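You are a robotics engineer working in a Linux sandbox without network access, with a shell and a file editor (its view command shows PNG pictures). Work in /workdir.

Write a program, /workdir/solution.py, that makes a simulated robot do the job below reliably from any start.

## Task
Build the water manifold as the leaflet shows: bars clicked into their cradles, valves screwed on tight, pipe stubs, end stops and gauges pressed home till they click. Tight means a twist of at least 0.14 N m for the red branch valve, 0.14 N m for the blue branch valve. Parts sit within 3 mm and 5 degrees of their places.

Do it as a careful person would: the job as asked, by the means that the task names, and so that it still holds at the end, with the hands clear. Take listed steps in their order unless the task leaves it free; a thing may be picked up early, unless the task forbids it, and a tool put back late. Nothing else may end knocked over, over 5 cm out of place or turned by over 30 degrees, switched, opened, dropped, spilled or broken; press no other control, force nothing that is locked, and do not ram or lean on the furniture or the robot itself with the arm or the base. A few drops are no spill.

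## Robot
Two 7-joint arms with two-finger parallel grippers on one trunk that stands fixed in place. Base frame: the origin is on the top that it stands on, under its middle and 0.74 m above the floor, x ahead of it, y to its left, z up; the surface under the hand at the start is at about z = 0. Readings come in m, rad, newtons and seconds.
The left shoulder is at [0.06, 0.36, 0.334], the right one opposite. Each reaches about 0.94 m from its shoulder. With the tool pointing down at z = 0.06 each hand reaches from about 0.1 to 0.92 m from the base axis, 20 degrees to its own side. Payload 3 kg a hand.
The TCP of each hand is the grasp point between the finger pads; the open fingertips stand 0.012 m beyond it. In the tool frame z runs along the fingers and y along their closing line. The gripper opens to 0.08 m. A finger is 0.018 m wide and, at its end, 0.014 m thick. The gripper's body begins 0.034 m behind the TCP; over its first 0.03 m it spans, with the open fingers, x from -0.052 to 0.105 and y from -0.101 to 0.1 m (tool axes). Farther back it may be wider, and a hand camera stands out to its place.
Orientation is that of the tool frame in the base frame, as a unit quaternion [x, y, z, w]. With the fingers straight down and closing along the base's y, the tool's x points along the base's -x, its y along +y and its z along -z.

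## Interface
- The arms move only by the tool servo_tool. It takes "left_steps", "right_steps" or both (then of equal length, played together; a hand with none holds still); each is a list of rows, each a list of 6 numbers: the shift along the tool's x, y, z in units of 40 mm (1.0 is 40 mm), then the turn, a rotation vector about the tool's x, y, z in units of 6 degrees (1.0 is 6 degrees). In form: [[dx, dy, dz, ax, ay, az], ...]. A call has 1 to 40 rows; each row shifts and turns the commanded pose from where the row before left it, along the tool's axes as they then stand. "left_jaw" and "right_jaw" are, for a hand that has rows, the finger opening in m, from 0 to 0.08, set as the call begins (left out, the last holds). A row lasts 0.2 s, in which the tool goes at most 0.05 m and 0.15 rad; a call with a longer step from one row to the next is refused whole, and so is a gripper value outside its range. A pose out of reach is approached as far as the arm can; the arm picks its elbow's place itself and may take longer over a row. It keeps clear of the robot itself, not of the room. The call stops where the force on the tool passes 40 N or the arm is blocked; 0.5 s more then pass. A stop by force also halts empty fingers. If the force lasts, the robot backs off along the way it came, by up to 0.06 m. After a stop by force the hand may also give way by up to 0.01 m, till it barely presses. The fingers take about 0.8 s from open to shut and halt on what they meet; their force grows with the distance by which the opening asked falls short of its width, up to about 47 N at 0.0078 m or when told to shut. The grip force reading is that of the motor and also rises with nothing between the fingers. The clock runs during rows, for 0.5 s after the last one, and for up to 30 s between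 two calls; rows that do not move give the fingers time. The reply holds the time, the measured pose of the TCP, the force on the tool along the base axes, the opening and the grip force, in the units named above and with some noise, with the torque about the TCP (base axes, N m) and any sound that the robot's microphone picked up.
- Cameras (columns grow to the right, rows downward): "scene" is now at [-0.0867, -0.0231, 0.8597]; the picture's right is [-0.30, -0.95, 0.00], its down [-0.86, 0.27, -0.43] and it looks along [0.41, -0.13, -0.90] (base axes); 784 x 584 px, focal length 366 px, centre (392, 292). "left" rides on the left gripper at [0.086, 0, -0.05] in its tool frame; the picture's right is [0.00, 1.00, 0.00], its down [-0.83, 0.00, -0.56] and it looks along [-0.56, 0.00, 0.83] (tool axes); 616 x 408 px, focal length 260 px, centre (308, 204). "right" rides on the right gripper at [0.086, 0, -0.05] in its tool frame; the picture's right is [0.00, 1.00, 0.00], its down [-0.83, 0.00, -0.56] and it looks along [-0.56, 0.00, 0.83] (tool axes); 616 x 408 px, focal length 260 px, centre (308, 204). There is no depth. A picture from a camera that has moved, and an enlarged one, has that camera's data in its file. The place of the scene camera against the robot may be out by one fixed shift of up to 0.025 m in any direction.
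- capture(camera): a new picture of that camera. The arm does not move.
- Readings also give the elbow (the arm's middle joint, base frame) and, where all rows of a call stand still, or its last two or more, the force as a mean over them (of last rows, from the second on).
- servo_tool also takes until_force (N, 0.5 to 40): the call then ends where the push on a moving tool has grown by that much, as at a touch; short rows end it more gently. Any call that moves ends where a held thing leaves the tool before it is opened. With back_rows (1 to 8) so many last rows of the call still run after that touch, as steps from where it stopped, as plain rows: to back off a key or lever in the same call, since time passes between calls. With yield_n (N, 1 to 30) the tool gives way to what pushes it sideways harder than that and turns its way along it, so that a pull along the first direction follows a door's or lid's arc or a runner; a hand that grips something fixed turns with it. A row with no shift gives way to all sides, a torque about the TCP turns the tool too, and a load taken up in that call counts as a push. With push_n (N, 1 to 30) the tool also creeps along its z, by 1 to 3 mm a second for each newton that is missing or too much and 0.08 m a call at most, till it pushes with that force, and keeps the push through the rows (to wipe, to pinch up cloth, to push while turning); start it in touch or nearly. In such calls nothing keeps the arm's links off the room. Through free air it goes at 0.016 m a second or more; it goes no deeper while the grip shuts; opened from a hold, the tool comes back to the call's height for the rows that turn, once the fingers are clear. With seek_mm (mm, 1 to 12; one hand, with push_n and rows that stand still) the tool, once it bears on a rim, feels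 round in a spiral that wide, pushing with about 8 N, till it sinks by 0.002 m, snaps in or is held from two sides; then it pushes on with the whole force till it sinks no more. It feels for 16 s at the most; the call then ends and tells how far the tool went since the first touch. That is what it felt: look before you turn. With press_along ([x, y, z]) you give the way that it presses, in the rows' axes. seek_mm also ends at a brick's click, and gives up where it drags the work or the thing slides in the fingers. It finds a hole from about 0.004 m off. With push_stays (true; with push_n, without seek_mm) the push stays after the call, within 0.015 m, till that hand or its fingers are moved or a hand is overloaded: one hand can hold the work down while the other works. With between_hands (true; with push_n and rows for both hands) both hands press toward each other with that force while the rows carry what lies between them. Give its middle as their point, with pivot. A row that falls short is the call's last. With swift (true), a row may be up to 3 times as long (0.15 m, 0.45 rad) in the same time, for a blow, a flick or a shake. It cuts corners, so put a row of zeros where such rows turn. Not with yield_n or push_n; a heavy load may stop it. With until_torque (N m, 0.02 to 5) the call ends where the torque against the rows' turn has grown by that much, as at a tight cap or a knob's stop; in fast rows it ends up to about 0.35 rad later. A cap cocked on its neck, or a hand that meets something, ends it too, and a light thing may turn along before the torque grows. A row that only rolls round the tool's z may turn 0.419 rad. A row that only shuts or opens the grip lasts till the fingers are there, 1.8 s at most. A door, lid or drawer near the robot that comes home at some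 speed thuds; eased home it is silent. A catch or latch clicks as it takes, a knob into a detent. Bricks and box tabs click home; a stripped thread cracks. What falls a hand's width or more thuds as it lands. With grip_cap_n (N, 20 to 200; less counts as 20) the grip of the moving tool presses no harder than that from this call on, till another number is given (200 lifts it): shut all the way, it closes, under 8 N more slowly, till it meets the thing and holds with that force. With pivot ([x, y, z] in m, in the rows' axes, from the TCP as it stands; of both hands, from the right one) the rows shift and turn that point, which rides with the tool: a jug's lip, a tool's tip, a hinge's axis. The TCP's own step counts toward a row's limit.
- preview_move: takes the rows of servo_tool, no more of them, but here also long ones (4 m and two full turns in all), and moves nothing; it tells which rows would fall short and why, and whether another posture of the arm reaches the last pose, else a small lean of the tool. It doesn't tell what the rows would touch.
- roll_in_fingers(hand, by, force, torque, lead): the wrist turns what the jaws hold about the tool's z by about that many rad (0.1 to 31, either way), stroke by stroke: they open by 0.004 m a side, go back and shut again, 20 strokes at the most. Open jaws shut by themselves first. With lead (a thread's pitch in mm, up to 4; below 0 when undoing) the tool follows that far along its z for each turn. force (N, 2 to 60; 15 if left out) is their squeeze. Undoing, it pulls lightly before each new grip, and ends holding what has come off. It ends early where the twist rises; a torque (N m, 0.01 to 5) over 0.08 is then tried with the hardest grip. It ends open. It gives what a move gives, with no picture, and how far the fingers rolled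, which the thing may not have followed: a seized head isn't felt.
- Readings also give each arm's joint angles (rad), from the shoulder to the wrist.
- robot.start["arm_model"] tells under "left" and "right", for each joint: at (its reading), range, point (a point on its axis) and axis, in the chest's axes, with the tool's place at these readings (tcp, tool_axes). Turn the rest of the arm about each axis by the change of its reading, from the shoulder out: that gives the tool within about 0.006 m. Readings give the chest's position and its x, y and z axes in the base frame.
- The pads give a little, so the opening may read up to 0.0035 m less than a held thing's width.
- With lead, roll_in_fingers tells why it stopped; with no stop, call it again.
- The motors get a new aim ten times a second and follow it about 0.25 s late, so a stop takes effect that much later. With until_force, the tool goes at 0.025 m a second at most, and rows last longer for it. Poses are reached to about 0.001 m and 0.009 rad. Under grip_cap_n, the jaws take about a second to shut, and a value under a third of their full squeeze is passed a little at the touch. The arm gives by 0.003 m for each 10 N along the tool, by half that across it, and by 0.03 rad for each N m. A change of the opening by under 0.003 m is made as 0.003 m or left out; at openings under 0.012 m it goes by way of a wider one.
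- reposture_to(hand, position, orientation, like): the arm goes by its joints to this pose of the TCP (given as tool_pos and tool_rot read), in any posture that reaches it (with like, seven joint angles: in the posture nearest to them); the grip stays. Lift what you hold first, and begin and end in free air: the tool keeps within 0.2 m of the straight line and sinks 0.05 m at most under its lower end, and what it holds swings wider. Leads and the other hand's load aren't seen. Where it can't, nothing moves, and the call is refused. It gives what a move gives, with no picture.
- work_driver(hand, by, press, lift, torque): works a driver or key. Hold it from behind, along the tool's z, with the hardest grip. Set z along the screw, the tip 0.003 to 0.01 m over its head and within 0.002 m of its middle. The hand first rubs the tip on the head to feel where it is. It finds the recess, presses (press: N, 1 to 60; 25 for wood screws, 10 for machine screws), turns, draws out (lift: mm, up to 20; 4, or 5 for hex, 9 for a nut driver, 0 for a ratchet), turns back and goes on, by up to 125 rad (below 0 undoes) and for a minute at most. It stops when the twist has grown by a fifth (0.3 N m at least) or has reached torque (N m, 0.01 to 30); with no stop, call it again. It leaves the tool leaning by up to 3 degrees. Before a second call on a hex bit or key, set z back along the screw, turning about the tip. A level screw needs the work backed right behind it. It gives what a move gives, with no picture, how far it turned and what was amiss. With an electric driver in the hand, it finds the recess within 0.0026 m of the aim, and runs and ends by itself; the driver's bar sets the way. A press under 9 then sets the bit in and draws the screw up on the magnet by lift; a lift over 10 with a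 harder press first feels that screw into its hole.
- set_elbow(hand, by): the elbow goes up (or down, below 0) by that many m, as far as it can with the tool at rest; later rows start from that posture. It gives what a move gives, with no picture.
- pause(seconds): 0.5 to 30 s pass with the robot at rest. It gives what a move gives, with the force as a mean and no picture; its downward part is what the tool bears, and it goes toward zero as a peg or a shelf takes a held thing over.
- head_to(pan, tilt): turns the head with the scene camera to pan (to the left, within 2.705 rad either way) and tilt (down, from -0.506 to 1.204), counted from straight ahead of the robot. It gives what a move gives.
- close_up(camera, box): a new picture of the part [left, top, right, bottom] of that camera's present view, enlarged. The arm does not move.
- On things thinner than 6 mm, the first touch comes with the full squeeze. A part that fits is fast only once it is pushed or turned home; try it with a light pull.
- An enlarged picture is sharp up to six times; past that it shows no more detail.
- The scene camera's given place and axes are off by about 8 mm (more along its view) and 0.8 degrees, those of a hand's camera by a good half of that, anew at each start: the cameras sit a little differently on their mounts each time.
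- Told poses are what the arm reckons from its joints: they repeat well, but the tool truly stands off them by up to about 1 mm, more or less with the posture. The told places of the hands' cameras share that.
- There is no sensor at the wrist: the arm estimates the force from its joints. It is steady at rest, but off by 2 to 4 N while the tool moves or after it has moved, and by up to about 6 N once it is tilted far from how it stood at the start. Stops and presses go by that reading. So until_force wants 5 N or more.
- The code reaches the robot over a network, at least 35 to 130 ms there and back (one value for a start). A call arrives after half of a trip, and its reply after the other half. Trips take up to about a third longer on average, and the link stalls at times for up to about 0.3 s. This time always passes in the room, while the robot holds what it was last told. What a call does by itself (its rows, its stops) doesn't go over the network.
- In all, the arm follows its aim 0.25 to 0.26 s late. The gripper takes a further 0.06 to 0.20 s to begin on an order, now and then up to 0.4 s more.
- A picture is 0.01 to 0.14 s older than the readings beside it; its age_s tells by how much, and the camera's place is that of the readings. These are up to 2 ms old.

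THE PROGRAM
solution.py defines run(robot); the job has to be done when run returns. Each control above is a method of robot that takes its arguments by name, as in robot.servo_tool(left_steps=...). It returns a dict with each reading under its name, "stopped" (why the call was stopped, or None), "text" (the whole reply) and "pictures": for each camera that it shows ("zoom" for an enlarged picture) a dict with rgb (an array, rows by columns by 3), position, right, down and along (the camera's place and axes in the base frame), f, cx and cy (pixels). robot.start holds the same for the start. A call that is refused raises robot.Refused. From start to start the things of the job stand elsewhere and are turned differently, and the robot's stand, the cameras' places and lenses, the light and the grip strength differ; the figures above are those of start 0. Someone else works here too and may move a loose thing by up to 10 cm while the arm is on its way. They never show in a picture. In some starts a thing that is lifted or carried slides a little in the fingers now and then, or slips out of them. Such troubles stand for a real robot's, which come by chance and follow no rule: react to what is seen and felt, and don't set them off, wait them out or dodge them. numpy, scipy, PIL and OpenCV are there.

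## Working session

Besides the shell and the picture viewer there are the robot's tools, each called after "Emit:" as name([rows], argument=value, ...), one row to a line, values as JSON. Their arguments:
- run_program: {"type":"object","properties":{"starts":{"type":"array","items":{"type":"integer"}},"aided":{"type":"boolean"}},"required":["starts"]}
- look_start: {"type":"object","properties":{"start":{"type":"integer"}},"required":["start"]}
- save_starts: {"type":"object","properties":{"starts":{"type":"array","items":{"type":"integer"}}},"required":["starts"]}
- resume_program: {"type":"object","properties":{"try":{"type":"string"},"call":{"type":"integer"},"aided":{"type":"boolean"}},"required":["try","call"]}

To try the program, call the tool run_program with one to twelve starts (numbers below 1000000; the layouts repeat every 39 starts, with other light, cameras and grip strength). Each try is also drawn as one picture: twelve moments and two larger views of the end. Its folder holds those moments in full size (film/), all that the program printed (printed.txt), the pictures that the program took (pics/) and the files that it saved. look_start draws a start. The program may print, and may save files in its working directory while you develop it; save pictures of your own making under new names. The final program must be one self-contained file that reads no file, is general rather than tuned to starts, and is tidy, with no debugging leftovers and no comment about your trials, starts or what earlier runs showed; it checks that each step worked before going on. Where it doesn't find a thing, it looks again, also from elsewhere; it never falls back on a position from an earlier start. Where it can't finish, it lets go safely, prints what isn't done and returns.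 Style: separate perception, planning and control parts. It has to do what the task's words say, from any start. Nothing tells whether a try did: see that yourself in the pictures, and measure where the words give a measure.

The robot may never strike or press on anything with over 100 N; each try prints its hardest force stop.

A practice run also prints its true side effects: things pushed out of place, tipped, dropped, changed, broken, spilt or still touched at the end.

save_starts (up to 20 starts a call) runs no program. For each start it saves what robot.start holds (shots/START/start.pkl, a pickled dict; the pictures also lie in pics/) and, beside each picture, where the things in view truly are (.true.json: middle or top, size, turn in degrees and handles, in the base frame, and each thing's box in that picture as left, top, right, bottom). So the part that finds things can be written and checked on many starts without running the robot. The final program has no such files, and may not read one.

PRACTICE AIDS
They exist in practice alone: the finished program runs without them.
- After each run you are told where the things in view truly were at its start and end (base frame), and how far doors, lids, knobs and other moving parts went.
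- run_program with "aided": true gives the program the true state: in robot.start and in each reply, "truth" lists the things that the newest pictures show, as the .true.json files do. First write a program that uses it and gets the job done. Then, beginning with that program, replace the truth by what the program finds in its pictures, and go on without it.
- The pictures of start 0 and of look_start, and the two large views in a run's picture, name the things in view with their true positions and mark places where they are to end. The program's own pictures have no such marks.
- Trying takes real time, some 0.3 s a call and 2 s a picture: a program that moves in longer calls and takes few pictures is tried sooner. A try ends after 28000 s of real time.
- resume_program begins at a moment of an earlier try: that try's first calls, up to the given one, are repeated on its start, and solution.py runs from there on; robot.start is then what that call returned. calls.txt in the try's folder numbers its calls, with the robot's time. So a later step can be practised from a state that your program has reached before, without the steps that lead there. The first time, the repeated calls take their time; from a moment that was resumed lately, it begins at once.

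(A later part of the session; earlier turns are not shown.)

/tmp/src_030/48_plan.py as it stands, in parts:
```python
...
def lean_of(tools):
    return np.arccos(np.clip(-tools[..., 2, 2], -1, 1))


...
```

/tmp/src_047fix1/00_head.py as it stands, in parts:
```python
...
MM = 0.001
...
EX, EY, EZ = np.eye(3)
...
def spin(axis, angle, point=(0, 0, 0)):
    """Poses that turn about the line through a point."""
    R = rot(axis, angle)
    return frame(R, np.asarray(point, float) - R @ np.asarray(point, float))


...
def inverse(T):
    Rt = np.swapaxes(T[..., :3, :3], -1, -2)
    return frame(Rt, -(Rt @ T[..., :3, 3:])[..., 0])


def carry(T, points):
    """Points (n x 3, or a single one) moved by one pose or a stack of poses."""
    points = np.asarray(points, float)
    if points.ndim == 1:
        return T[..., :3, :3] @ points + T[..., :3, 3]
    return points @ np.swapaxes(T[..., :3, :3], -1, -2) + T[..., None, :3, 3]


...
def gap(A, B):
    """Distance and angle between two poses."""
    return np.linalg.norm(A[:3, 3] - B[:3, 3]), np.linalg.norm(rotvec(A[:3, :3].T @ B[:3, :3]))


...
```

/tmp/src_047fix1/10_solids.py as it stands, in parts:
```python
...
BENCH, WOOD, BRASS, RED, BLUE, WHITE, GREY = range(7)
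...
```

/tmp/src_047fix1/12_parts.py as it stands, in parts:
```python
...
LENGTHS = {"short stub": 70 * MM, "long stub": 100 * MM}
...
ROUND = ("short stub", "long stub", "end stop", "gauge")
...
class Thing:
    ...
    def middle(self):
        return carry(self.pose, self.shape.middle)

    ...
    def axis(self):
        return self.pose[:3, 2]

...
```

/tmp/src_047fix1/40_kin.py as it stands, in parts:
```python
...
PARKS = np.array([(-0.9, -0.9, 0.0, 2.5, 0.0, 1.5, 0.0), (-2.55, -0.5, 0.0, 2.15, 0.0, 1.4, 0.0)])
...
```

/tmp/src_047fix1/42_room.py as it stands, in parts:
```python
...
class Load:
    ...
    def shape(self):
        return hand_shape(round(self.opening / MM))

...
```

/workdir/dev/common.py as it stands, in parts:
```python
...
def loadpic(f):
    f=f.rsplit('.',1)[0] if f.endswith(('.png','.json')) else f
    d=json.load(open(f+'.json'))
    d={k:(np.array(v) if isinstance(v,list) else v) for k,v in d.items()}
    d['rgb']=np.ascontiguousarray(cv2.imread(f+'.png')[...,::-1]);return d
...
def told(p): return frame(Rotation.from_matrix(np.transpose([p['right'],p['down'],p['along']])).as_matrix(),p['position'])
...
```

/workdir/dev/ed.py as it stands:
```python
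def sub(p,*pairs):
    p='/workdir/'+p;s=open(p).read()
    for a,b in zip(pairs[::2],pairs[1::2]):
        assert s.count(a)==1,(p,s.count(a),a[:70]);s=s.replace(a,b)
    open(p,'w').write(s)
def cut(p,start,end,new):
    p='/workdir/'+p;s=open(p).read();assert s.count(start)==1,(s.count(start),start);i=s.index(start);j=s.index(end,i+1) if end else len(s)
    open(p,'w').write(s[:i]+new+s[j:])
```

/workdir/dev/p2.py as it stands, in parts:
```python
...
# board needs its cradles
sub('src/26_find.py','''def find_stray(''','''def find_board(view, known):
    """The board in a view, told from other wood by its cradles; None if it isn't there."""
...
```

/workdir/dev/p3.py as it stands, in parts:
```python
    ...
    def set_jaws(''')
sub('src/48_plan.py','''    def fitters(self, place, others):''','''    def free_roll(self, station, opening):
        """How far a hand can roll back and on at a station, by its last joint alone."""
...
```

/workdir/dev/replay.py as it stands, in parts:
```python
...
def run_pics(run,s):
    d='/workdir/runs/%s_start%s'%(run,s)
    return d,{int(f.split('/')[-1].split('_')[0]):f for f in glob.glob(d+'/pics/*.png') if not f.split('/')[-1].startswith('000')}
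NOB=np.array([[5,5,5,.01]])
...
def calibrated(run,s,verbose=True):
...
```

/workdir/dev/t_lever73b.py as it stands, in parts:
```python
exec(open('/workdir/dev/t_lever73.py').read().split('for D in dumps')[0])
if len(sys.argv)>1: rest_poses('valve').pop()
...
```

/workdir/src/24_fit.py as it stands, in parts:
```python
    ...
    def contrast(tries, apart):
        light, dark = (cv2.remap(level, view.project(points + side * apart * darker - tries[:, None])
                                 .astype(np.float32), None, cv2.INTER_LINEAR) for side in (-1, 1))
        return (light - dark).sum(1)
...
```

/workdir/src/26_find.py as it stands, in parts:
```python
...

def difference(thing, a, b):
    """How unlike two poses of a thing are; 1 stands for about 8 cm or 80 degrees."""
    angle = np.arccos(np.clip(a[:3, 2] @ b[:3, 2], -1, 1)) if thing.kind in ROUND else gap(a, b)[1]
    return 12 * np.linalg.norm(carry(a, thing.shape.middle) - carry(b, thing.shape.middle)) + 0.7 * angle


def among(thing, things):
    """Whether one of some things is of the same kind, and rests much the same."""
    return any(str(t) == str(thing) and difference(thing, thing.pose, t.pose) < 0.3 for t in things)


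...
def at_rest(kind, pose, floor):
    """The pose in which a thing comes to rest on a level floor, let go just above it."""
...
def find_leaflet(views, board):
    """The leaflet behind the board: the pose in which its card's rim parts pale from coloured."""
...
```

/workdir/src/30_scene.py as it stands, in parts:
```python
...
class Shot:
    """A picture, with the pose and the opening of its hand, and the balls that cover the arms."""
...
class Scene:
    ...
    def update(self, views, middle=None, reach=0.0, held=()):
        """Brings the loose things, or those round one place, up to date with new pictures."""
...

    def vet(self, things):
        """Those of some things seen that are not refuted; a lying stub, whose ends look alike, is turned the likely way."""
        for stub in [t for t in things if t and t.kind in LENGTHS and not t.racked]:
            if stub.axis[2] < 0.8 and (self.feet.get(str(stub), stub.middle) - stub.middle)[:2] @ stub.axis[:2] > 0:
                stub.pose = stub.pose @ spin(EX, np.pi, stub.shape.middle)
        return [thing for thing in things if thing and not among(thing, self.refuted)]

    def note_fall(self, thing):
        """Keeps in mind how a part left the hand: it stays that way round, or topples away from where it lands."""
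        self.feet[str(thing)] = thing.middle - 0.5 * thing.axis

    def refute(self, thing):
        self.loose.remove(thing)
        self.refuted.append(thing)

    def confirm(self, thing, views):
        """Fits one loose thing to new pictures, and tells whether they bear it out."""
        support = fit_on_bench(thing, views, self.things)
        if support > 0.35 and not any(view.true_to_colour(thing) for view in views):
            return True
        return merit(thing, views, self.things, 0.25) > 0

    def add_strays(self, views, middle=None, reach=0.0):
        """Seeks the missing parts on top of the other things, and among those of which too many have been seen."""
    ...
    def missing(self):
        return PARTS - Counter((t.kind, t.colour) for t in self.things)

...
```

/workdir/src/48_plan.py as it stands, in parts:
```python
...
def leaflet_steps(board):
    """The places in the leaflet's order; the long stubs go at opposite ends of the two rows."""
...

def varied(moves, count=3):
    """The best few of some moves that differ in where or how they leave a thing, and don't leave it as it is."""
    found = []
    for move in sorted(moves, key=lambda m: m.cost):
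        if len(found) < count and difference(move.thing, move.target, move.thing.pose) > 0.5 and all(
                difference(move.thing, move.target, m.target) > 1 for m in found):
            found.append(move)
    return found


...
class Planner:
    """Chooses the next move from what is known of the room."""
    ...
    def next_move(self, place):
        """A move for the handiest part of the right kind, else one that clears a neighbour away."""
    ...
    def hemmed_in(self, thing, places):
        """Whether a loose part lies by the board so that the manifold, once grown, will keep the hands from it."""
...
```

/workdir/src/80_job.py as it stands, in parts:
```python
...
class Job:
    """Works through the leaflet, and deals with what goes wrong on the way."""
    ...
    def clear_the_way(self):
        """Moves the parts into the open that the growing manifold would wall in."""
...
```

```bash
cd /workdir; cat > /tmp/e.py <<'E'
import sys;sys.path.insert(0,'/workdir/dev')
from ed import *
DIFF='''def difference(thing, a, b):
    """How unlike two poses of a thing are; 1 stands for about 8 cm or 80 degrees."""
    angle = np.arccos(np.clip(a[:3, 2] @ b[:3, 2], -1, 1)) if thing.kind in ROUND else gap(a, b)[1]
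    return 12 * np.linalg.norm(carry(a, thing.shape.middle) - carry(b, thing.shape.middle)) + 0.7 * angle


'''
sub('src/26_find.py',DIFF,'',"""    return any(str(t) == str(thing) and difference(thing, thing.pose, t.pose) < 0.3 for t in things)
""","""    return any(np.linalg.norm(t.middle - thing.middle) < 12 * MM and t.axis @ thing.axis > 0.9
               for t in things if str(t) == str(thing))
""")
sub('src/48_plan.py','def varied(moves, count=3):',DIFF+'def varied(moves, count=3):')
cut('src/30_scene.py','    def vet(self, things):','    def note_fall','''    def vet(self, things):
        """Those of some things seen that aren't refuted. A lying stub, whose ends look alike, is set the likely way."""
        things = list(filter(None, things))
        for stub in [t for t in things if t.kind in LENGTHS and t.axis[2] < 0.8]:
            if (self.feet.get(str(stub), stub.middle) - stub.middle)[:2] @ stub.axis[:2] > 0:
                stub.pose = stub.pose @ spin(EX, np.pi, stub.shape.middle)
        return [thing for thing in things if not among(thing, self.refuted)]

''')
E
python3 /tmp/e.py; python3 dev/lint.py; grep -n "apart" src/*.py; cat dev/t_plan.py; cat > dev/t_111.py <<'E'
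from replay import *
st,cams,base,shots,arms,sc,wide=calibrated('047',111)
d,P=run_pics('047',111)
sc.fixed+=[find_leaflet(wide,sc.board)];sc.update(wide);sc.unseen=[]
print([(str(t),(t.middle*1e3).round().tolist()) for t in sc.loose if t.kind in LENGTHS or t.kind=='rack'])
places=leaflet_steps(sc.board)
def hand_of(p):
    return p.get('camera') or p.get('name')
def zoomview(k,h):
    ps=[loadpic(P[j]) for j in range(k,k+4)]
    p={**ps[0],'rgb':np.vstack([np.hstack([ps[0]['rgb'],ps[1]['rgb']]),np.hstack([ps[2]['rgb'],ps[3]['rgb']])])}
    return cams[h].view(Shot(p,told(p)@inverse(base[h]),.08,NOB))
def view(k,h,op=.029):
    p=loadpic(P[k]);return cams[h].view(Shot(p,told(p)@inverse(base[h]),op,NOB))
pickle.dump((sc.things and [(t.kind,t.colour,t.pose) for t in sc.things]),open('/tmp/sc111.pkl','wb'))
# state at the slip
for p in places:
    if p.part.kind in('bar','valve'):
        sc.loose.remove(next(t for t in sc.loose if str(t)==str(p.part)));sc.mounted.append(p.part);p.done=True
for p in places:
    if p.part.kind=='short stub' and p.part.colour==BLUE:
        sc.loose.remove(next(t for t in sc.loose if str(t)==str(p.part)));sc.mounted.append(p.part);p.done=True
reds=[t for t in sc.loose if str(t)=='red short stub'];print([t.middle for t in reds])
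for t in reds: sc.loose.remove(t)
pl=[p for p in places if str(p.part)=='red short stub'];sc.mounted.append(pl[0].part);pl[0].done=True
slip=min(reds,key=lambda t:np.linalg.norm(t.middle[:2]-(.304,.221)));sc.note_fall(slip)
def show(tag): print(tag,[(str(t),(t.middle*1e3).round().tolist(),t.axis.round(2).tolist()) for t in sc.loose if t.kind in LENGTHS and t.colour==RED],dict(sc.missing()),flush=True)
show('start')
V=[zoomview(k,'left') for k in (1945,1951,1957)];w=np.array([.304,.221,.12])
t0=time.time();sc.update(V,w,.22);show('upd');sc.add_strays(V,w,.25);show('strays');print(time.time()-t0)
g=[t for t in sc.loose if str(t)=='red short stub' and t.racked]
if g:
    sc.refute(g[0]);V=[zoomview(k,'left') for k in (1975,1981,1987)]
    t0=time.time();sc.update(V,w,.22);show('upd');sc.add_strays(V,w,.25);show('strays');print(time.time()-t0)
pickle.dump([(t.kind,t.colour,t.pose) for t in sc.things],open('/tmp/sc111b.pkl','wb'))
Pn=Planner(arms,sc,lambda h:PARKS[0]);t0=time.time();m=Pn.next_move(pl[1]);print(time.time()-t0,m and (m.way,m.hand,m.thing.middle,m.grasp.width,np.degrees(lean_of(m.pick.tool)),np.degrees(lean_of(m.drop.tool)),m.cost))
for k,h in ((1965,'left'),(2003,'right')):
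    v=[view(k,h)];th=m.thing;sc.update(v,th.middle,.1);show('approach');print(th in sc.loose,th in sc.loose and sc.confirm(th,v))
E
cd dev; timeout 500 python3 t_111.py
```

```text
shadows fit_to_fingers apart
src/24_fit.py:147:    def contrast(tries, apart):
src/24_fit.py:148:        light, dark = (cv2.remap(level, view.project(points + side * apart * darker - tries[:, None])
src/42_room.py:30:def apart(links, tools, load, theirs):
src/42_room.py:84:                from_other[near] = np.maximum(from_other[near], apart(links[near], tools[near], load, theirs[None]))
src/42_room.py:85:        from_trunk = apart(links[:, len(ARM_BALLS) - 6:], tools, load, balls[:, self.arm.ball_links <= 1])
src/70_skills.py:292:    A tight valve forces the jaws apart as they turn on. That is felt, and it keeps the twist within bounds.
from common import *
def scene_of(s):
    fs=sorted(glob.glob('/workdir/runs/03[3-9]_start%d/scene.pkl'%s)+glob.glob('/workdir/runs/0[4-9]?_start%d/scene.pkl'%s))
    return load_scene(fs[-1] if fs else '/workdir/v/scene%d.pkl'%s,s)
def dry(arms,sc,only=None):
    post={h:PARKED for h in HANDS};P=Planner(arms,sc,post.get);out=[]
    places=leaflet_steps(sc.board)
    for t in list(P.hemmed_in(places)):
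        m=P.first_of([(t,None,1)]);out.append('HEM %s %s'%(t,m and round(m.cost)))
        if m: m.thing.pose=m.target
    for place in places:
        if only and place.part.kind not in only: continue
        for k in range(6):
            t0=time.time();m=P.next_move(place);dt=time.time()-t0
            if m is None: out.append('FAIL '+str(place.part));sc.mounted.append(place.part);break
            if m.cost>12 or dt>8 or m.way=='slide' or m.grasp.slack<.012 or os.environ.get('V'):
              out.append('%s%s%s %d>%d c%.0f%s'%(m.pick.hand[0].upper(),{RED:'r',BLUE:'b'}.get(m.thing.colour,''),m.thing.kind[:2],round(lean_of(m.pick.tool)/DEG)*np.sign(m.pick.tool[2,0]),round(lean_of(m.drop.tool)/DEG)*np.sign(m.drop.tool[2,0]),m.cost,' t%.0f'%dt if dt>8 else '')+{'mount':'','carry':'~','slide':' SLIDE'}[m.way]+' CRAMP'*(m.grasp.slack<.012))
            post[m.pick.hand]=m.drop.posture;post[other(m.pick.hand)]=PARKED
            if m.way=='mount': sc.loose.remove(m.thing);sc.mounted.append(place.part);break
            m.thing.pose=at_rest(m.thing.kind,m.target,BOARD_TOP*sc.on_board(Thing(m.thing.kind,m.thing.colour,m.target)))
        else: out.append('LOOP '+str(place.part));sc.mounted.append(place.part)
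        if place.part.kind=='valve':
            r=P.turning_station(carry(place.part.pose,Screwer.HEIGHT*EZ),Screwer.OPENING)
            if r is None or r[2]-r[1]<2.2: out.append('TURN %s %s'%(place.part.middle[:2],r and (r[0].hand,round((r[2]-r[1])/DEG))))
        elif not P.pressing_station(place.part): out.append('NOPRESS %s'%place.part)
    return out
if __name__=='__main__':
  for s in map(int,sys.argv[1:]):
    t0=time.time();out=dry(*scene_of(s),only=os.environ.get('ONLY','').split(',') if 'ONLY' in os.environ else None);print(s,round(time.time()-t0),' | '.join(out),flush=True)
111 left 4 4 [ 2.2  0.1  3.9 -2.7  0.8 -2.4] board [ 316.  -151.2    0. ] 0.08 [0.   0.01]
111 right 5 4 [-0.6 -5.8 -1.1 -3.7 -7.9 -1.1] board [ 314.8 -149.2    0. ] -0.18 [0.01 0.02]
[('rack', [307.0, -456.0, 12.0]), ('rack', [302.0, 224.0, 12.0]), ('red short stub', [324.0, 168.0, 40.0]), ('red short stub', [302.0, 224.0, 40.0]), ('red long stub', [279.0, 279.0, 55.0]), ('blue long stub', [309.0, -516.0, 55.0]), ('blue short stub', [307.0, -456.0, 40.0]), ('blue short stub', [306.0, -396.0, 40.0])]
[array([0.324, 0.168, 0.04 ]), array([0.302, 0.224, 0.04 ])]
start [('red long stub', [279.0, 279.0, 55.0], [0.0, 0.0, 1.0])] {('short stub', 3): 1}
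upd [('red short stub', [303.0, 223.0, 40.0], [0.0, 0.0, 1.0]), ('red long stub', [280.0, 278.0, 55.0], [0.0, 0.0, 1.0])] {}
strays [('red short stub', [303.0, 223.0, 40.0], [0.0, 0.0, 1.0]), ('red long stub', [280.0, 278.0, 55.0], [0.0, 0.0, 1.0])] {}
1.6879045963287354
upd [('red long stub', [281.0, 278.0, 55.0], [0.0, 0.0, 1.0])] {('short stub', 3): 1}
strays [('red long stub', [281.0, 278.0, 55.0], [0.0, 0.0, 1.0]), ('red short stub', [308.0, 187.0, 33.0], [0.24, -0.97, -0.01])] {}
3.4057157039642334
2.57196044921875 ('mount', 'left', array([0.308, 0.187, 0.033]), 0.016, np.float64(44.0), np.float64(46.42965300248571), np.float64(10.873402297940125))
approach [('red long stub', [280.0, 279.0, 55.0], [0.0, 0.0, 1.0]), ('red short stub', [308.0, 187.0, 33.0], [0.24, -0.97, -0.01])] {}
True True
approach [('red long stub', [281.0, 279.0, 55.0], [0.0, 0.0, 1.0]), ('red short stub', [308.0, 189.0, 33.0], [0.24, -0.97, -0.01])] {}
True True
```

```bash
cd /workdir; cat > /tmp/e.py <<'E'
import sys;sys.path.insert(0,'/workdir/dev')
from ed import *
sub('src/24_fit.py',"def contrast(tries, apart):","def contrast(tries, reach):","side * apart * darker","side * reach * darker")
sub('dev/t_plan.py',"for t in list(P.hemmed_in(places)):","for t in [t for t in sc.loose if P.hemmed_in(t,places)]:")
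E
python3 /tmp/e.py; python3 dev/lint.py; cat > dev/t_108.py <<'E'
from replay import *
for s in map(int,sys.argv[1:]):
    st,cams,base,shots,arms,sc,wide=calibrated('047',s,False)
    sc.fixed+=[find_leaflet(wide,sc.board)];sc.update(wide);sc.unseen=[]
    job=Job.__new__(Job);job.scene=sc;job.planner=Planner(arms,sc,lambda h:PARKS[0]);job.places=leaflet_steps(sc.board);job.clearings=0;n=[0]
    def carry_out(m):
        n[0]+=1;print(' ',m.thing,m.way,m.hand,m.thing.middle,'->',m.target[:3,3],round(m.cost,1),m.grasp.width,np.degrees(lean_of(m.pick.tool)).round())
        if n[0]==1: job.planner.shunned.append(m.drop)
        else: m.thing.pose=at_rest(m.thing.kind,m.target,0)
    job.carry_out=carry_out
    for k in range(3):
        t0=time.time();job.clear_the_way();print(s,k,round(time.time()-t0,1),job.clearings,len(job.planner.in_the_open),dict(sc.missing()),flush=True)
E
cd dev; (timeout 280 python3 t_108.py 108 100 101 102 103 104 > /tmp/a.txt 2>&1 & timeout 280 python3 t_108.py 105 106 107 109 110 111 > /tmp/b.txt 2>&1; wait); cat /tmp/a.txt /tmp/b.txt
```

```text
  blue valve carry right [ 0.117 -0.212  0.014] -> [ 0.566 -0.507  0.   ] 7.2 0.024 39.0
  blue valve carry right [ 0.117 -0.212  0.014] -> [ 0.566 -0.505  0.   ] 7.3 0.024 39.0
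108 0 5.3 2 3 {}
108 1 0.0 2 3 {}
108 2 0.0 2 3 {}
100 0 1.1 0 3 {}
100 1 0.0 0 3 {}
100 2 0.0 0 3 {}
101 0 1.6 0 4 {}
101 1 0.0 0 4 {}
101 2 0.0 0 4 {}
102 0 2.4 0 4 {}
102 1 0.0 0 4 {}
102 2 0.0 0 4 {}
103 0 0.9 0 3 {}
103 1 0.0 0 3 {}
103 2 0.0 0 3 {}
104 0 3.8 0 7 {}
104 1 0.0 0 7 {}
104 2 0.0 0 7 {}
105 0 1.6 0 3 {}
105 1 0.0 0 3 {}
105 2 0.0 0 3 {}
106 0 2.6 0 5 {}
106 1 0.0 0 5 {}
106 2 0.0 0 5 {}
107 0 2.4 0 5 {}
107 1 0.0 0 5 {}
107 2 0.0 0 5 {}
109 0 1.3 0 4 {}
109 1 0.0 0 4 {}
109 2 0.0 0 4 {}
110 0 2.2 0 4 {}
110 1 0.0 0 4 {}
110 2 0.0 0 4 {}
```

```bash
cd /workdir; cat src/*.py > solution.py; python3 -c "import ast;ast.parse(open('solution.py').read())"; python3 -m pyflakes solution.py 2>/dev/null | head; cp -r src /tmp/src_048
```

```text
(no output)
```

Emit:
run_program(starts=[112,113,114,115,116,117,118,119,120,121,122,123])

```text
start 112: the program ran to its end; ended at 2791 s after 1977 calls; force stops 0; side effects: none; picture: runs/050_start112/film.png
truly, at the start (base frame, m): red branch valve middle [0.47, 0.323, 0.014], turned -83.0 degrees; long red pipe stub middle [0.333, 0.673, 0.055], turned -114.0 degrees; pressure gauge middle [0.331, 0.421, 0.02], turned -5.0 degrees; red branch valve middle [0.285, 0.486, 0.029], turned -51.0 degrees; short red pipe stub middle [0.309, 0.619, 0.04], turned -114.0 degrees; end stop middle [0.516, 0.482, 0.013], turned -129.0 degrees; red branch valve middle [0.441, 0.737, 0.014], turned -130.0 degrees; short red pipe stub middle [0.284, 0.564, 0.04], turned -114.0 degrees; end stop middle [0.418, 0.614, 0.013], turned -117.0 degrees; cold manifold bar middle [0.115, 0.006, 0.014], turned 105.0 degrees; blue branch valve middle [0.475, 0.134, 0.014], turned -94.0 degrees;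 short blue pipe stub middle [0.293, -0.011, 0.04], turned -72.0 degrees; end stop middle [0.514, 0.003, 0.013], turned -67.0 degrees; blue branch valve middle [0.539, -0.083, 0.014], turned 93.0 degrees; short blue pipe stub middle [0.311, -0.068, 0.04], turned -72.0 degrees; end stop middle [0.395, 0.015, 0.013], turned -55.0 degrees
truly, at the end (base frame, m): hot manifold bar middle [0.268, 0.25, 0.04], turned -90.0 degrees; red branch valve middle [0.264, 0.25, 0.077], turned -91.0 degrees; long red pipe stub middle [0.268, 0.33, 0.136], turned -148.0 degrees; pressure gauge middle [0.362, 0.17, 0.186], turned -81.0 degrees; red branch valve middle [0.264, 0.17, 0.077], turned -89.0 degrees; short red pipe stub middle [0.268, 0.25, 0.121], turned 166.0 degrees; end stop middle [0.362, 0.33, 0.149], turned -99.0 degrees; red branch valve middle [0.264, 0.33, 0.077], turned -89.0 degrees; short red pipe stub middle [0.268, 0.17, 0.121], turned 145.0 degrees; end stop middle [0.268, 0.25, 0.149], turned 153.0 degrees; cold manifold bar middle [0.362, 0.25, 0.04], turned -90.0 degrees; blue branch valve middle [0.358, 0.17, 0.077], turned -91.0 degrees; short blue pipe stub middle [0.362, 0.25, 0.121], turned -104.0 degrees; end stop middle [0.268, 0.17, 0.149], turned -52.0 degrees; blue branch valve middle [0.358, 0.25, 0.077], turned -90.0 degrees; short blue pipe stub middle [0.362, 0.33, 0.121], turned -48.0 degrees
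The manifold is built.

start 113: the program ran to its end; ended at 2798 s after 2086 calls; force stops 1, the hardest at 40 N; side effects: none; picture: runs/050_start113/film.png
truly, at the start (base frame, m): hot manifold bar middle [0.117, 0.053, 0.02], turned -90.0 degrees; red branch valve middle [0.461, -0.09, 0.014], turned 85.0 degrees; long red pipe stub middle [0.366, 0.089, 0.055], turned -81.0 degrees; pressure gauge middle [0.287, -0.08, 0.02], turned -75.0 degrees; red branch valve middle [0.284, 0.034, 0.029], turned -62.0 degrees; short red pipe stub middle [0.375, 0.029, 0.04], turned -81.0 degrees; end stop middle [0.461, 0.038, 0.013], turned -92.0 degrees; red branch valve middle [0.199, 0.116, 0.014], turned -91.0 degrees; short red pipe stub middle [0.385, -0.03, 0.04], turned -81.0 degrees; end stop middle [0.46, 0.197, 0.013], turned -115.0 degrees; blue branch valve middle [0.12, -0.222, 0.014], turned -117.0 degrees; short blue pipe stub middle [0.404, -0.463, 0.04], turned -94.0 degrees; end stop middle [0.472, -0.4, 0.013], turned -75.0 degrees; blue branch valve middle [0.278, -0.752, 0.014], turned -82.0 degrees; short blue pipe stub middle [0.4, -0.523, 0.04], turned -94.0 degrees; end stop middle [0.563, -0.474, 0.013], turned -99.0 degrees
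truly, at the end (base frame, m): hot manifold bar middle [0.268, -0.25, 0.04], turned 90.0 degrees; red branch valve middle [0.264, -0.17, 0.077], turned -90.0 degrees; long red pipe stub middle [0.268, -0.17, 0.136], turned -81.0 degrees; pressure gauge middle [0.362, -0.33, 0.186], turned -134.0 degrees; red branch valve middle [0.264, -0.33, 0.077], turned -89.0 degrees; short red pipe stub middle [0.268, -0.25, 0.121], turned -112.0 degrees; end stop middle [0.362, -0.17, 0.149], turned -121.0 degrees; red branch valve middle [0.264, -0.25, 0.077], turned -90.0 degrees; short red pipe stub middle [0.268, -0.33, 0.121], turned -172.0 degrees; end stop middle [0.268, -0.25, 0.149], turned 109.0 degrees; cold manifold bar middle [0.362, -0.25, 0.04], turned -90.0 degrees; blue branch valve middle [0.358, -0.17, 0.077], turned -90.0 degrees; short blue pipe stub middle [0.362, -0.25, 0.121], turned -115.0 degrees; end stop middle [0.362, -0.25, 0.149], turned -112.0 degrees; blue branch valve middle [0.358, -0.25, 0.077], turned -90.0 degrees; short blue pipe stub middle [0.362, -0.17, 0.121], turned 34.0 degrees
The manifold is built.

start 114: the program ran to its end; ended at 2734 s after 1986 calls; force stops 0; side effects: none; picture: runs/050_start114/film.png
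truly, at the start (base frame, m): hot manifold bar middle [0.137, 0.065, 0.02], turned -67.0 degrees; red branch valve middle [0.301, -0.005, 0.014], turned 130.0 degrees; long red pipe stub middle [0.413, 0.132, 0.055], turned -89.0 degrees; pressure gauge middle [0.365, -0.081, 0.02], turned 148.0 degrees; red branch valve middle [0.256, 0.071, 0.029], turned -91.0 degrees; short red pipe stub middle [0.414, 0.072, 0.04], turned -89.0 degrees; end stop middle [0.608, 0.023, 0.013], turned -100.0 degrees; red branch valve middle [0.18, 0.231, 0.014], turned 92.0 degrees; short red pipe stub middle [0.415, 0.012, 0.04], turned -89.0 degrees; end stop middle [0.346, 0.121, 0.013], turned -77.0 degrees; cold manifold bar middle [0.122, -0.518, 0.014], turned -16.0 degrees; blue branch valve middle [0.154, -0.143, 0.014], turned -176.0 degrees; short blue pipe stub middle [0.337, -0.512, 0.04], turned -81.0 degrees; end stop middle [0.466, -0.465, 0.013], turned -99.0 degrees; short blue pipe stub middle [0.346, -0.572, 0.04], turned -81.0 degrees; end stop middle [0.552, -0.569, 0.013], turned -93.0 degrees
truly, at the end (base frame, m): hot manifold bar middle [0.268, -0.25, 0.04], turned -90.0 degrees; red branch valve middle [0.264, -0.25, 0.077], turned -90.0 degrees; long red pipe stub middle [0.268, -0.17, 0.136], turned -121.0 degrees; pressure gauge middle [0.362, -0.33, 0.187], turned 117.0 degrees; red branch valve middle [0.264, -0.33, 0.077], turned -89.0 degrees; short red pipe stub middle [0.268, -0.25, 0.121], turned -151.0 degrees; end stop middle [0.268, -0.25, 0.149], turned 151.0 degrees; red branch valve middle [0.264, -0.17, 0.077], turned -89.0 degrees; short red pipe stub middle [0.268, -0.33, 0.121], turned 132.0 degrees; end stop middle [0.362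, -0.17, 0.149], turned -118.0 degrees; cold manifold bar middle [0.362, -0.25, 0.04], turned -90.0 degrees; blue branch valve middle [0.358, -0.25, 0.077], turned -90.0 degrees; short blue pipe stub middle [0.362, -0.25, 0.121], turned -64.0 degrees; end stop middle [0.362, -0.25, 0.149], turned -158.0 degrees; blue branch valve middle [0.358, -0.33, 0.077], turned -90.0 degrees; short blue pipe stub middle [0.362, -0.17, 0.121], turned 10.0 degrees
The manifold is built.

start 115: the program ran to its end; ended at 2745 s after 2069 calls; force stops 1, the hardest at 42 N; side effects: none; picture: runs/050_start115/film.png
truly, at the start (base frame, m): hot manifold bar middle [0.131, 0.068, 0.02], turned -99.0 degrees; red branch valve middle [0.174, -0.118, 0.014], turned 123.0 degrees; long red pipe stub middle [0.395, 0.084, 0.055], turned -83.0 degrees; pressure gauge middle [0.486, -0.112, 0.02], turned -138.0 degrees; red branch valve middle [0.279, 0.076, 0.029], turned -107.0 degrees; short red pipe stub middle [0.403, 0.024, 0.04], turned -83.0 degrees; end stop middle [0.545, 0.045, 0.013], turned -61.0 degrees; red branch valve middle [0.279, 0.215, 0.014], turned 134.0 degrees; short red pipe stub middle [0.41, -0.035, 0.04], turned -83.0 degrees; end stop middle [0.584, 0.118, 0.013], turned -117.0 degrees; cold manifold bar middle [0.235, -0.565, 0.02], turned -90.0 degrees; blue branch valve middle [0.496, -0.298, 0.014], turned -71.0 degrees; short blue pipe stub middle [0.419, -0.49, 0.04], turned -104.0 degrees; end stop middle [0.528, -0.378, 0.013], turned -73.0 degrees; short blue pipe stub middle [0.405, -0.549, 0.04], turned -104.0 degrees; end stop middle [0.518, -0.498, 0.013], turned -71.0 degrees
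truly, at the end (base frame, m): hot manifold bar middle [0.268, -0.25, 0.04], turned -90.0 degrees; red branch valve middle [0.264, -0.25, 0.077], turned -89.0 degrees; long red pipe stub middle [0.268, -0.17, 0.136], turned -102.0 degrees; pressure gauge middle [0.362, -0.33, 0.187], turned -153.0 degrees; red branch valve middle [0.264, -0.33, 0.077], turned -89.0 degrees; short red pipe stub middle [0.268, -0.33, 0.121], turned 143.0 degrees; end stop middle [0.362, -0.17, 0.149], turned -91.0 degrees; red branch valve middle [0.264, -0.17, 0.077], turned -90.0 degrees; short red pipe stub middle [0.268, -0.25, 0.121], turned -111.0 degrees; end stop middle [0.268, -0.25, 0.149], turned 124.0 degrees; cold manifold bar middle [0.362, -0.25, 0.04], turned 90.0 degrees; blue branch valve middle [0.358, -0.33, 0.077], turned -90.0 degrees; short blue pipe stub middle [0.362, -0.25, 0.121], turned -97.0 degrees; end stop middle [0.362, -0.25, 0.149], turned -88.0 degrees; blue branch valve middle [0.358, -0.25, 0.077], turned -89.0 degrees; short blue pipe stub middle [0.362, -0.17, 0.121], turned -46.0 degrees
The manifold is built.

start 116: the program ran to its end; ended at 2554 s after 1893 calls; force stops 1, the hardest at 42 N; side effects: none; picture: runs/050_start116/film.png
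truly, at the start (base frame, m): hot manifold bar middle [0.177, 0.186, 0.02], turned -105.0 degrees; red branch valve middle [0.196, -0.069, 0.014], turned 110.0 degrees; long red pipe stub middle [0.387, 0.189, 0.055], turned -90.0 degrees; pressure gauge middle [0.473, 0.083, 0.02], turned -46.0 degrees; red branch valve middle [0.298, 0.152, 0.014], turned -150.0 degrees; short red pipe stub middle [0.388, 0.129, 0.04], turned -90.0 degrees; end stop middle [0.444, 0.182, 0.013], turned -117.0 degrees; red branch valve middle [0.319, 0.326, 0.014], turned 5.0 degrees; short red pipe stub middle [0.388, 0.069, 0.04], turned -90.0 degrees; end stop middle [0.388, 0.252, 0.013], turned -109.0 degrees; blue branch valve middle [0.464, -0.283, 0.014], turned 142.0 degrees; short blue pipe stub middle [0.322, -0.363, 0.04], turned -69.0 degrees; end stop middle [0.47, -0.371, 0.013], turned -71.0 degrees; blue branch valve middle [0.33, -0.613, 0.014], turned -82.0 degrees; short blue pipe stub middle [0.343, -0.419, 0.04], turned -69.0 degrees; end stop middle [0.492, -0.444, 0.013], turned -95.0 degrees
truly, at the end (base frame, m): hot manifold bar middle [0.268, -0.15, 0.04], turned 90.0 degrees; red branch valve middle [0.264, -0.23, 0.077], turned -90.0 degrees; long red pipe stub middle [0.268, -0.07, 0.136], turned -91.0 degrees; pressure gauge middle [0.362, -0.23, 0.186], turned -75.0 degrees; red branch valve middle [0.264, -0.15, 0.077], turned -90.0 degrees; end stop middle [0.362, -0.07, 0.149], turned -163.0 degrees; red branch valve middle [0.264, -0.07, 0.077], turned -90.0 degrees; short red pipe stub middle [0.268, -0.23, 0.121], turned 154.0 degrees; end stop middle [0.268, -0.15, 0.149], turned -110.0 degrees; cold manifold bar middle [0.362,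 -0.15, 0.04], turned -90.0 degrees; blue branch valve middle [0.358, -0.07, 0.077], turned -89.0 degrees; short blue pipe stub middle [0.362, -0.15, 0.121], turned -156.0 degrees; end stop middle [0.362, -0.15, 0.149], turned -86.0 degrees; blue branch valve middle [0.358, -0.15, 0.077], turned -90.0 degrees; short blue pipe stub middle [0.362, -0.07, 0.121], turned -11.0 degrees; end stop middle [0.268, -0.23, 0.149], turned -95.0 degrees
The manifold is built.

start 117: the program ran to its end; ended at 2555 s after 1892 calls; force stops 0; side effects: none; picture: runs/050_start117/film.png
truly, at the start (base frame, m): hot manifold bar middle [0.15, 0.171, 0.02], turned -107.0 degrees; red branch valve middle [0.371, 0.022, 0.014], turned -170.0 degrees; long red pipe stub middle [0.374, 0.219, 0.055], turned -76.0 degrees; pressure gauge middle [0.522, -0.159, 0.02], turned -81.0 degrees; red branch valve middle [0.259, 0.068, 0.029], turned -90.0 degrees; short red pipe stub middle [0.388, 0.16, 0.04], turned -76.0 degrees; end stop middle [0.476, 0.183, 0.013], turned -71.0 degrees; red branch valve middle [0.334, 0.294, 0.014], turned -5.0 degrees; short red pipe stub middle [0.402, 0.102, 0.04], turned -76.0 degrees; end stop middle [0.592, 0.208, 0.013], turned -99.0 degrees; cold manifold bar middle [0.302, -0.477, 0.02], turned -72.0 degrees; blue branch valve middle [0.143, -0.232, 0.014], turned -10.0 degrees; short blue pipe stub middle [0.423, -0.42, 0.04], turned -92.0 degrees; end stop middle [0.498, -0.392, 0.013], turned -95.0 degrees; blue branch valve middle [0.587, -0.538, 0.014], turned 129.0 degrees; short blue pipe stub middle [0.422, -0.48, 0.04], turned -92.0 degrees
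truly, at the end (base frame, m): hot manifold bar middle [0.268, -0.15, 0.04], turned 90.0 degrees; red branch valve middle [0.264, -0.15, 0.077], turned -90.0 degrees; long red pipe stub middle [0.268, -0.07, 0.136], turned -104.0 degrees; pressure gauge middle [0.362, -0.23, 0.186], turned -66.0 degrees; red branch valve middle [0.264, -0.23, 0.077], turned -90.0 degrees; short red pipe stub middle [0.268, -0.15, 0.121], turned -132.0 degrees; end stop middle [0.362, -0.07, 0.149], turned -100.0 degrees; red branch valve middle [0.264, -0.07, 0.077], turned -90.0 degrees; short red pipe stub middle [0.268, -0.23, 0.121], turned -165.0 degrees; end stop middle [0.268, -0.15, 0.149], turned -144.0 degrees; cold manifold bar middle [0.362, -0.15, 0.04], turned 90.0 degrees; blue branch valve middle [0.358, -0.07, 0.077], turned -90.0 degrees; short blue pipe stub middle [0.362, -0.15, 0.121], turned -44.0 degrees; end stop middle [0.268, -0.23, 0.149], turned -96.0 degrees; blue branch valve middle [0.358, -0.23, 0.077], turned -90.0 degrees; short blue pipe stub middle [0.362, -0.07, 0.121], turned -14.0 degrees
The manifold is built.

start 118: the program ran to its end; ended at 3020 s after 2198 calls; force stops 0; side effects: none; picture: runs/050_start118/film.png
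truly, at the start (base frame, m): hot manifold bar middle [0.201, 0.101, 0.02], turned -70.0 degrees; red branch valve middle [0.451, -0.119, 0.014], turned -170.0 degrees; long red pipe stub middle [0.417, 0.123, 0.055], turned -88.0 degrees; pressure gauge middle [0.473, -0.224, 0.02], turned -148.0 degrees; red branch valve middle [0.332, 0.077, 0.029], turned -80.0 degrees; short red pipe stub middle [0.419, 0.063, 0.04], turned -88.0 degrees; end stop middle [0.53, 0.004, 0.013], turned -111.0 degrees; red branch valve middle [0.686, 0.063, 0.014], turned 63.0 degrees; short red pipe stub middle [0.421, 0.003, 0.04], turned -88.0 degrees; end stop middle [0.53, 0.146, 0.013], turned -115.0 degrees; cold manifold bar middle [0.111, -0.482, 0.014], turned -173.0 degrees; blue branch valve middle [0.439, -0.374, 0.014], turned 72.0 degrees; short blue pipe stub middle [0.34, -0.445, 0.04], turned -97.0 degrees; end stop middle [0.436, -0.455, 0.013], turned -71.0 degrees; blue branch valve middle [0.478, -0.615, 0.014], turned 142.0 degrees; short blue pipe stub middle [0.333, -0.504, 0.04], turned -97.0 degrees
truly, at the end (base frame, m): hot manifold bar middle [0.268, -0.25, 0.04], turned 90.0 degrees; red branch valve middle [0.264, -0.17, 0.077], turned -90.0 degrees; long red pipe stub middle [0.268, -0.17, 0.136], turned -164.0 degrees; pressure gauge middle [0.362, -0.33, 0.186], turned -101.0 degrees; red branch valve middle [0.264, -0.33, 0.077], turned -90.0 degrees; short red pipe stub middle [0.268, -0.25, 0.121], turned -167.0 degrees; end stop middle [0.362, -0.17, 0.149], turned -142.0 degrees; red branch valve middle [0.264, -0.25, 0.077], turned -91.0 degrees; short red pipe stub middle [0.268, -0.33, 0.121], turned 155.0 degrees; end stop middle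 [0.268, -0.25, 0.149], turned 132.0 degrees; cold manifold bar middle [0.362, -0.25, 0.04], turned -90.0 degrees; blue branch valve middle [0.358, -0.25, 0.077], turned -90.0 degrees; short blue pipe stub middle [0.362, -0.25, 0.121], turned -64.0 degrees; end stop middle [0.362, -0.25, 0.149], turned 94.0 degrees; blue branch valve middle [0.358, -0.33, 0.077], turned -90.0 degrees; short blue pipe stub middle [0.362, -0.17, 0.121], turned -171.0 degrees
The manifold is built.

start 119: the program ran to its end; ended at 2978 s after 2167 calls; force stops 0; side effects: none; picture: runs/050_start119/film.png
truly, at the start (base frame, m): hot manifold bar middle [0.168, 0.195, 0.02], turned -89.0 degrees; red branch valve middle [0.156, -0.076, 0.014], turned 15.0 degrees; long red pipe stub middle [0.374, 0.237, 0.055], turned -85.0 degrees; pressure gauge middle [0.472, -0.025, 0.02], turned -126.0 degrees; red branch valve middle [0.255, 0.134, 0.029], turned -68.0 degrees; short red pipe stub middle [0.379, 0.177, 0.04], turned -85.0 degrees; end stop middle [0.454, 0.154, 0.013], turned -61.0 degrees; red branch valve middle [0.185, 0.371, 0.014], turned 91.0 degrees; short red pipe stub middle [0.384, 0.117, 0.04], turned -85.0 degrees; end stop middle [0.477, 0.335, 0.013], turned -83.0 degrees; cold manifold bar middle [0.189, -0.413, 0.014], turned 73.0 degrees; blue branch valve middle [0.472, -0.181, 0.014], turned -88.0 degrees; short blue pipe stub middle [0.396, -0.309, 0.04], turned -98.0 degrees; end stop middle [0.458, -0.243, 0.013], turned -75.0 degrees; blue branch valve middle [0.302, -0.42, 0.014], turned 99.0 degrees; short blue pipe stub middle [0.387, -0.368, 0.04], turned -98.0 degrees
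truly, at the end (base frame, m): hot manifold bar middle [0.268, -0.1, 0.04], turned -90.0 degrees; red branch valve middle [0.264, -0.18, 0.077], turned -92.0 degrees; long red pipe stub middle [0.268, -0.02, 0.136], turned -102.0 degrees; pressure gauge middle [0.362, -0.18, 0.186], turned -156.0 degrees; red branch valve middle [0.264, -0.1, 0.077], turned -89.0 degrees; short red pipe stub middle [0.268, -0.1, 0.121], turned -79.0 degrees; end stop middle [0.362, -0.02, 0.149], turned -106.0 degrees; red branch valve middle [0.264, -0.02, 0.077], turned -87.0 degrees; short red pipe stub middle [0.268, -0.18, 0.121], turned -170.0 degrees; end stop middle [0.268, -0.1, 0.149], turned -168.0 degrees; cold manifold bar middle [0.362, -0.1, 0.04], turned -90.0 degrees; blue branch valve middle [0.358, -0.1, 0.077], turned -91.0 degrees; end stop middle [0.362, -0.1, 0.149], turned -120.0 degrees; blue branch valve middle [0.358, -0.02, 0.077], turned -90.0 degrees; short blue pipe stub middle [0.362, -0.02, 0.121], turned -160.0 degrees; end stop middle [0.268, -0.18, 0.149], turned -57.0 degrees
The manifold is built.

start 120: the program ran to its end; ended at 2934 s after 2055 calls; force stops 0; side effects: none; picture: runs/050_start120/film.png
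truly, at the start (base frame, m): hot manifold bar middle [0.238, 0.089, 0.02], turned -93.0 degrees; red branch valve middle [0.071, -0.112, 0.014], turned -44.0 degrees; long red pipe stub middle [0.396, 0.158, 0.055], turned -87.0 degrees; pressure gauge middle [0.295, -0.083, 0.02], turned -146.0 degrees; red branch valve middle [0.321, 0.014, 0.014], turned 107.0 degrees; short red pipe stub middle [0.399, 0.098, 0.04], turned -87.0 degrees; end stop middle [0.549, 0.064, 0.013], turned -83.0 degrees; red branch valve middle [0.411, 0.242, 0.014], turned 167.0 degrees; short red pipe stub middle [0.402, 0.038, 0.04], turned -87.0 degrees; end stop middle [0.477, 0.087, 0.013], turned -93.0 degrees; cold manifold bar middle [0.139, -0.609, 0.014], turned 131.0 degrees; blue branch valve middle [0.375, -0.423, 0.014], turned -8.0 degrees; short blue pipe stub middle [0.394, -0.547, 0.04], turned -96.0 degrees; end stop middle [0.48, -0.503, 0.013], turned -59.0 degrees; blue branch valve middle [0.624, -0.517, 0.014], turned 65.0 degrees; short blue pipe stub middle [0.388, -0.607, 0.04], turned -96.0 degrees
truly, at the end (base frame, m): hot manifold bar middle [0.268, -0.25, 0.04], turned -90.0 degrees; red branch valve middle [0.264, -0.33, 0.077], turned -92.0 degrees; long red pipe stub middle [0.268, -0.17, 0.136], turned -118.0 degrees; pressure gauge middle [0.362, -0.33, 0.187], turned 170.0 degrees; red branch valve middle [0.264, -0.17, 0.077], turned -90.0 degrees; short red pipe stub middle [0.268, -0.25, 0.121], turned -144.0 degrees; end stop middle [0.268, -0.25, 0.149], turned -173.0 degrees; red branch valve middle [0.264, -0.25, 0.077], turned -90.0 degrees; short red pipe stub middle [0.268, -0.33, 0.121], turned 171.0 degrees; end stop middle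 [0.362, -0.17, 0.149], turned -94.0 degrees; cold manifold bar middle [0.362, -0.25, 0.04], turned -90.0 degrees; blue branch valve middle [0.358, -0.25, 0.077], turned -90.0 degrees; short blue pipe stub middle [0.362, -0.25, 0.121], turned -122.0 degrees; end stop middle [0.362, -0.25, 0.149], turned -14.0 degrees; blue branch valve middle [0.358, -0.17, 0.077], turned -90.0 degrees; short blue pipe stub middle [0.362, -0.17, 0.121], turned 4.0 degrees
The manifold is built.

start 121: the program ran to its end; ended at 3524 s after 2681 calls; force stops 0; side effects: none; picture: runs/050_start121/film.png
truly, at the start (base frame, m): red branch valve middle [0.494, 0.451, 0.014], turned 111.0 degrees; long red pipe stub middle [0.423, 0.598, 0.055], turned -90.0 degrees; pressure gauge middle [0.506, 0.298, 0.02], turned 169.0 degrees; red branch valve middle [0.302, 0.515, 0.029], turned -51.0 degrees; short red pipe stub middle [0.423, 0.538, 0.04], turned -90.0 degrees; end stop middle [0.364, 0.617, 0.013], turned -82.0 degrees; red branch valve middle [0.64, 0.615, 0.014], turned -70.0 degrees; short red pipe stub middle [0.424, 0.478, 0.04], turned -90.0 degrees; end stop middle [0.405, 0.685, 0.013], turned -73.0 degrees; cold manifold bar middle [0.154, -0.105, 0.014], turned 93.0 degrees; blue branch valve middle [0.186, 0.091, 0.014], turned 174.0 degrees; short blue pipe stub middle [0.382, -0.02, 0.04], turned -87.0 degrees; end stop middle [0.389, 0.064, 0.013], turned -103.0 degrees; blue branch valve middle [0.452, -0.235, 0.014], turned -72.0 degrees; short blue pipe stub middle [0.384, -0.08, 0.04], turned -87.0 degrees; end stop middle [0.477, -0.07, 0.013], turned -117.0 degrees
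truly, at the end (base frame, m): hot manifold bar middle [0.268, 0.25, 0.04], turned 90.0 degrees; red branch valve middle [0.264, 0.25, 0.077], turned -89.0 degrees; long red pipe stub middle [0.268, 0.33, 0.136], turned -120.0 degrees; pressure gauge middle [0.268, 0.33, 0.186], turned 125.0 degrees; red branch valve middle [0.265, 0.17, 0.077], turned -89.0 degrees; short red pipe stub middle [0.268, 0.25, 0.121], turned -104.0 degrees; end stop middle [0.362, 0.33, 0.149], turned -81.0 degrees; red branch valve middle [0.264, 0.33, 0.077], turned -90.0 degrees; short red pipe stub middle [0.268, 0.17, 0.121], turned -180.0 degrees; end stop middle [0.268, 0.17, 0.149], turned -177.0 degrees; cold manifold bar middle [0.362, 0.25, 0.04], turned 90.0 degrees; blue branch valve middle [0.358, 0.33, 0.077], turned -89.0 degrees; short blue pipe stub middle [0.362, 0.25, 0.121], turned 7.0 degrees; end stop middle [0.362, 0.25, 0.149], turned -172.0 degrees; blue branch valve middle [0.358, 0.25, 0.077], turned -90.0 degrees; short blue pipe stub middle [0.362, 0.33, 0.121], turned -4.0 degrees
Not done: blue long stub, end stop, gauge

start 122: the program ran to its end; ended at 2684 s after 2055 calls; force stops 1, the hardest at 43 N; side effects: none; picture: runs/050_start122/film.png
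truly, at the start (base frame, m): hot manifold bar middle [0.195, 0.185, 0.02], turned -107.0 degrees; red branch valve middle [0.191, -0.093, 0.014], turned 34.0 degrees; long red pipe stub middle [0.392, 0.216, 0.055], turned -94.0 degrees; pressure gauge middle [0.511, 0.003, 0.02], turned -68.0 degrees; red branch valve middle [0.285, 0.06, 0.029], turned -77.0 degrees; short red pipe stub middle [0.387, 0.157, 0.04], turned -94.0 degrees; end stop middle [0.449, 0.038, 0.013], turned -81.0 degrees; red branch valve middle [0.583, 0.21, 0.014], turned -37.0 degrees; short red pipe stub middle [0.383, 0.097, 0.04], turned -94.0 degrees; end stop middle [0.441, 0.303, 0.013], turned -69.0 degrees; cold manifold bar middle [0.2, -0.49, 0.014], turned 12.0 degrees; blue branch valve middle [0.256, -0.368, 0.014], turned 155.0 degrees; short blue pipe stub middle [0.388, -0.379, 0.04], turned -89.0 degrees; end stop middle [0.463, -0.402, 0.013], turned -72.0 degrees; blue branch valve middle [0.467, -0.539, 0.014], turned 130.0 degrees; short blue pipe stub middle [0.389, -0.439, 0.04], turned -89.0 degrees
truly, at the end (base frame, m): hot manifold bar middle [0.268, -0.15, 0.04], turned 90.0 degrees; red branch valve middle [0.264, -0.07, 0.077], turned -91.0 degrees; long red pipe stub middle [0.268, -0.07, 0.136], turned -85.0 degrees; pressure gauge middle [0.362, -0.23, 0.187], turned -84.0 degrees; red branch valve middle [0.264, -0.23, 0.077], turned -90.0 degrees; end stop middle [0.362, -0.15, 0.149], turned -36.0 degrees; red branch valve middle [0.264, -0.15, 0.077], turned -90.0 degrees; short red pipe stub middle [0.268, -0.23, 0.121], turned 155.0 degrees; end stop middle [0.268, -0.15, 0.149], turned 23.0 degrees; cold manifold bar middle [0.362,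 -0.15, 0.04], turned -90.0 degrees; blue branch valve middle [0.358, -0.15, 0.077], turned -90.0 degrees; short blue pipe stub middle [0.362, -0.15, 0.121], turned -58.0 degrees; end stop middle [0.268, -0.23, 0.149], turned -57.0 degrees; blue branch valve middle [0.358, -0.07, 0.077], turned -90.0 degrees; short blue pipe stub middle [0.362, -0.07, 0.121], turned -1.0 degrees; end stop middle [0.362, -0.07, 0.149], turned 137.0 degrees
The manifold is built.

start 123: the program ran to its end; ended at 2741 s after 2041 calls; force stops 2, the hardest at 40 N; side effects: none; picture: runs/050_start123/film.png
truly, at the start (base frame, m): hot manifold bar middle [0.117, 0.06, 0.02], turned -77.0 degrees; red branch valve middle [0.471, 0.108, 0.014], turned -38.0 degrees; long red pipe stub middle [0.38, 0.276, 0.055], turned -91.0 degrees; pressure gauge middle [0.321, 0.02, 0.02], turned -147.0 degrees; red branch valve middle [0.271, 0.1, 0.029], turned -57.0 degrees; short red pipe stub middle [0.379, 0.216, 0.04], turned -91.0 degrees; end stop middle [0.478, 0.048, 0.013], turned -93.0 degrees; red branch valve middle [0.277, 0.275, 0.014], turned 106.0 degrees; short red pipe stub middle [0.378, 0.156, 0.04], turned -91.0 degrees; end stop middle [0.479, 0.214, 0.013], turned -55.0 degrees; blue branch valve middle [0.301, -0.327, 0.014], turned 44.0 degrees; short blue pipe stub middle [0.406, -0.373, 0.04], turned -90.0 degrees; end stop middle [0.485, -0.31, 0.013], turned -68.0 degrees; blue branch valve middle [0.633, -0.516, 0.014], turned 87.0 degrees; short blue pipe stub middle [0.406, -0.433, 0.04], turned -90.0 degrees; end stop middle [0.548, -0.412, 0.013], turned -102.0 degrees
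truly, at the end (base frame, m): hot manifold bar middle [0.268, -0.15, 0.04], turned -90.0 degrees; red branch valve middle [0.264, -0.15, 0.077], turned -89.0 degrees; long red pipe stub middle [0.268, -0.07, 0.136], turned -134.0 degrees; pressure gauge middle [0.362, -0.23, 0.186], turned -133.0 degrees; red branch valve middle [0.264, -0.23, 0.077], turned -89.0 degrees; short red pipe stub middle [0.268, -0.15, 0.121], turned -149.0 degrees; end stop middle [0.362, -0.07, 0.149], turned -108.0 degrees; red branch valve middle [0.264, -0.07, 0.077], turned -90.0 degrees; short red pipe stub middle [0.268, -0.23, 0.121], turned -148.0 degrees; end stop middle [0.268, -0.23, 0.149], turned -175.0 degrees; cold manifold bar middle [0.362, -0.15, 0.04], turned 90.0 degrees; blue branch valve middle [0.358, -0.15, 0.077], turned -90.0 degrees; short blue pipe stub middle [0.362, -0.15, 0.121], turned -44.0 degrees; end stop middle [0.362, -0.15, 0.149], turned -52.0 degrees; blue branch valve middle [0.358, -0.07, 0.077], turned -90.0 degrees; short blue pipe stub middle [0.362, -0.07, 0.121], turned -90.0 degrees
The manifold is built.
```

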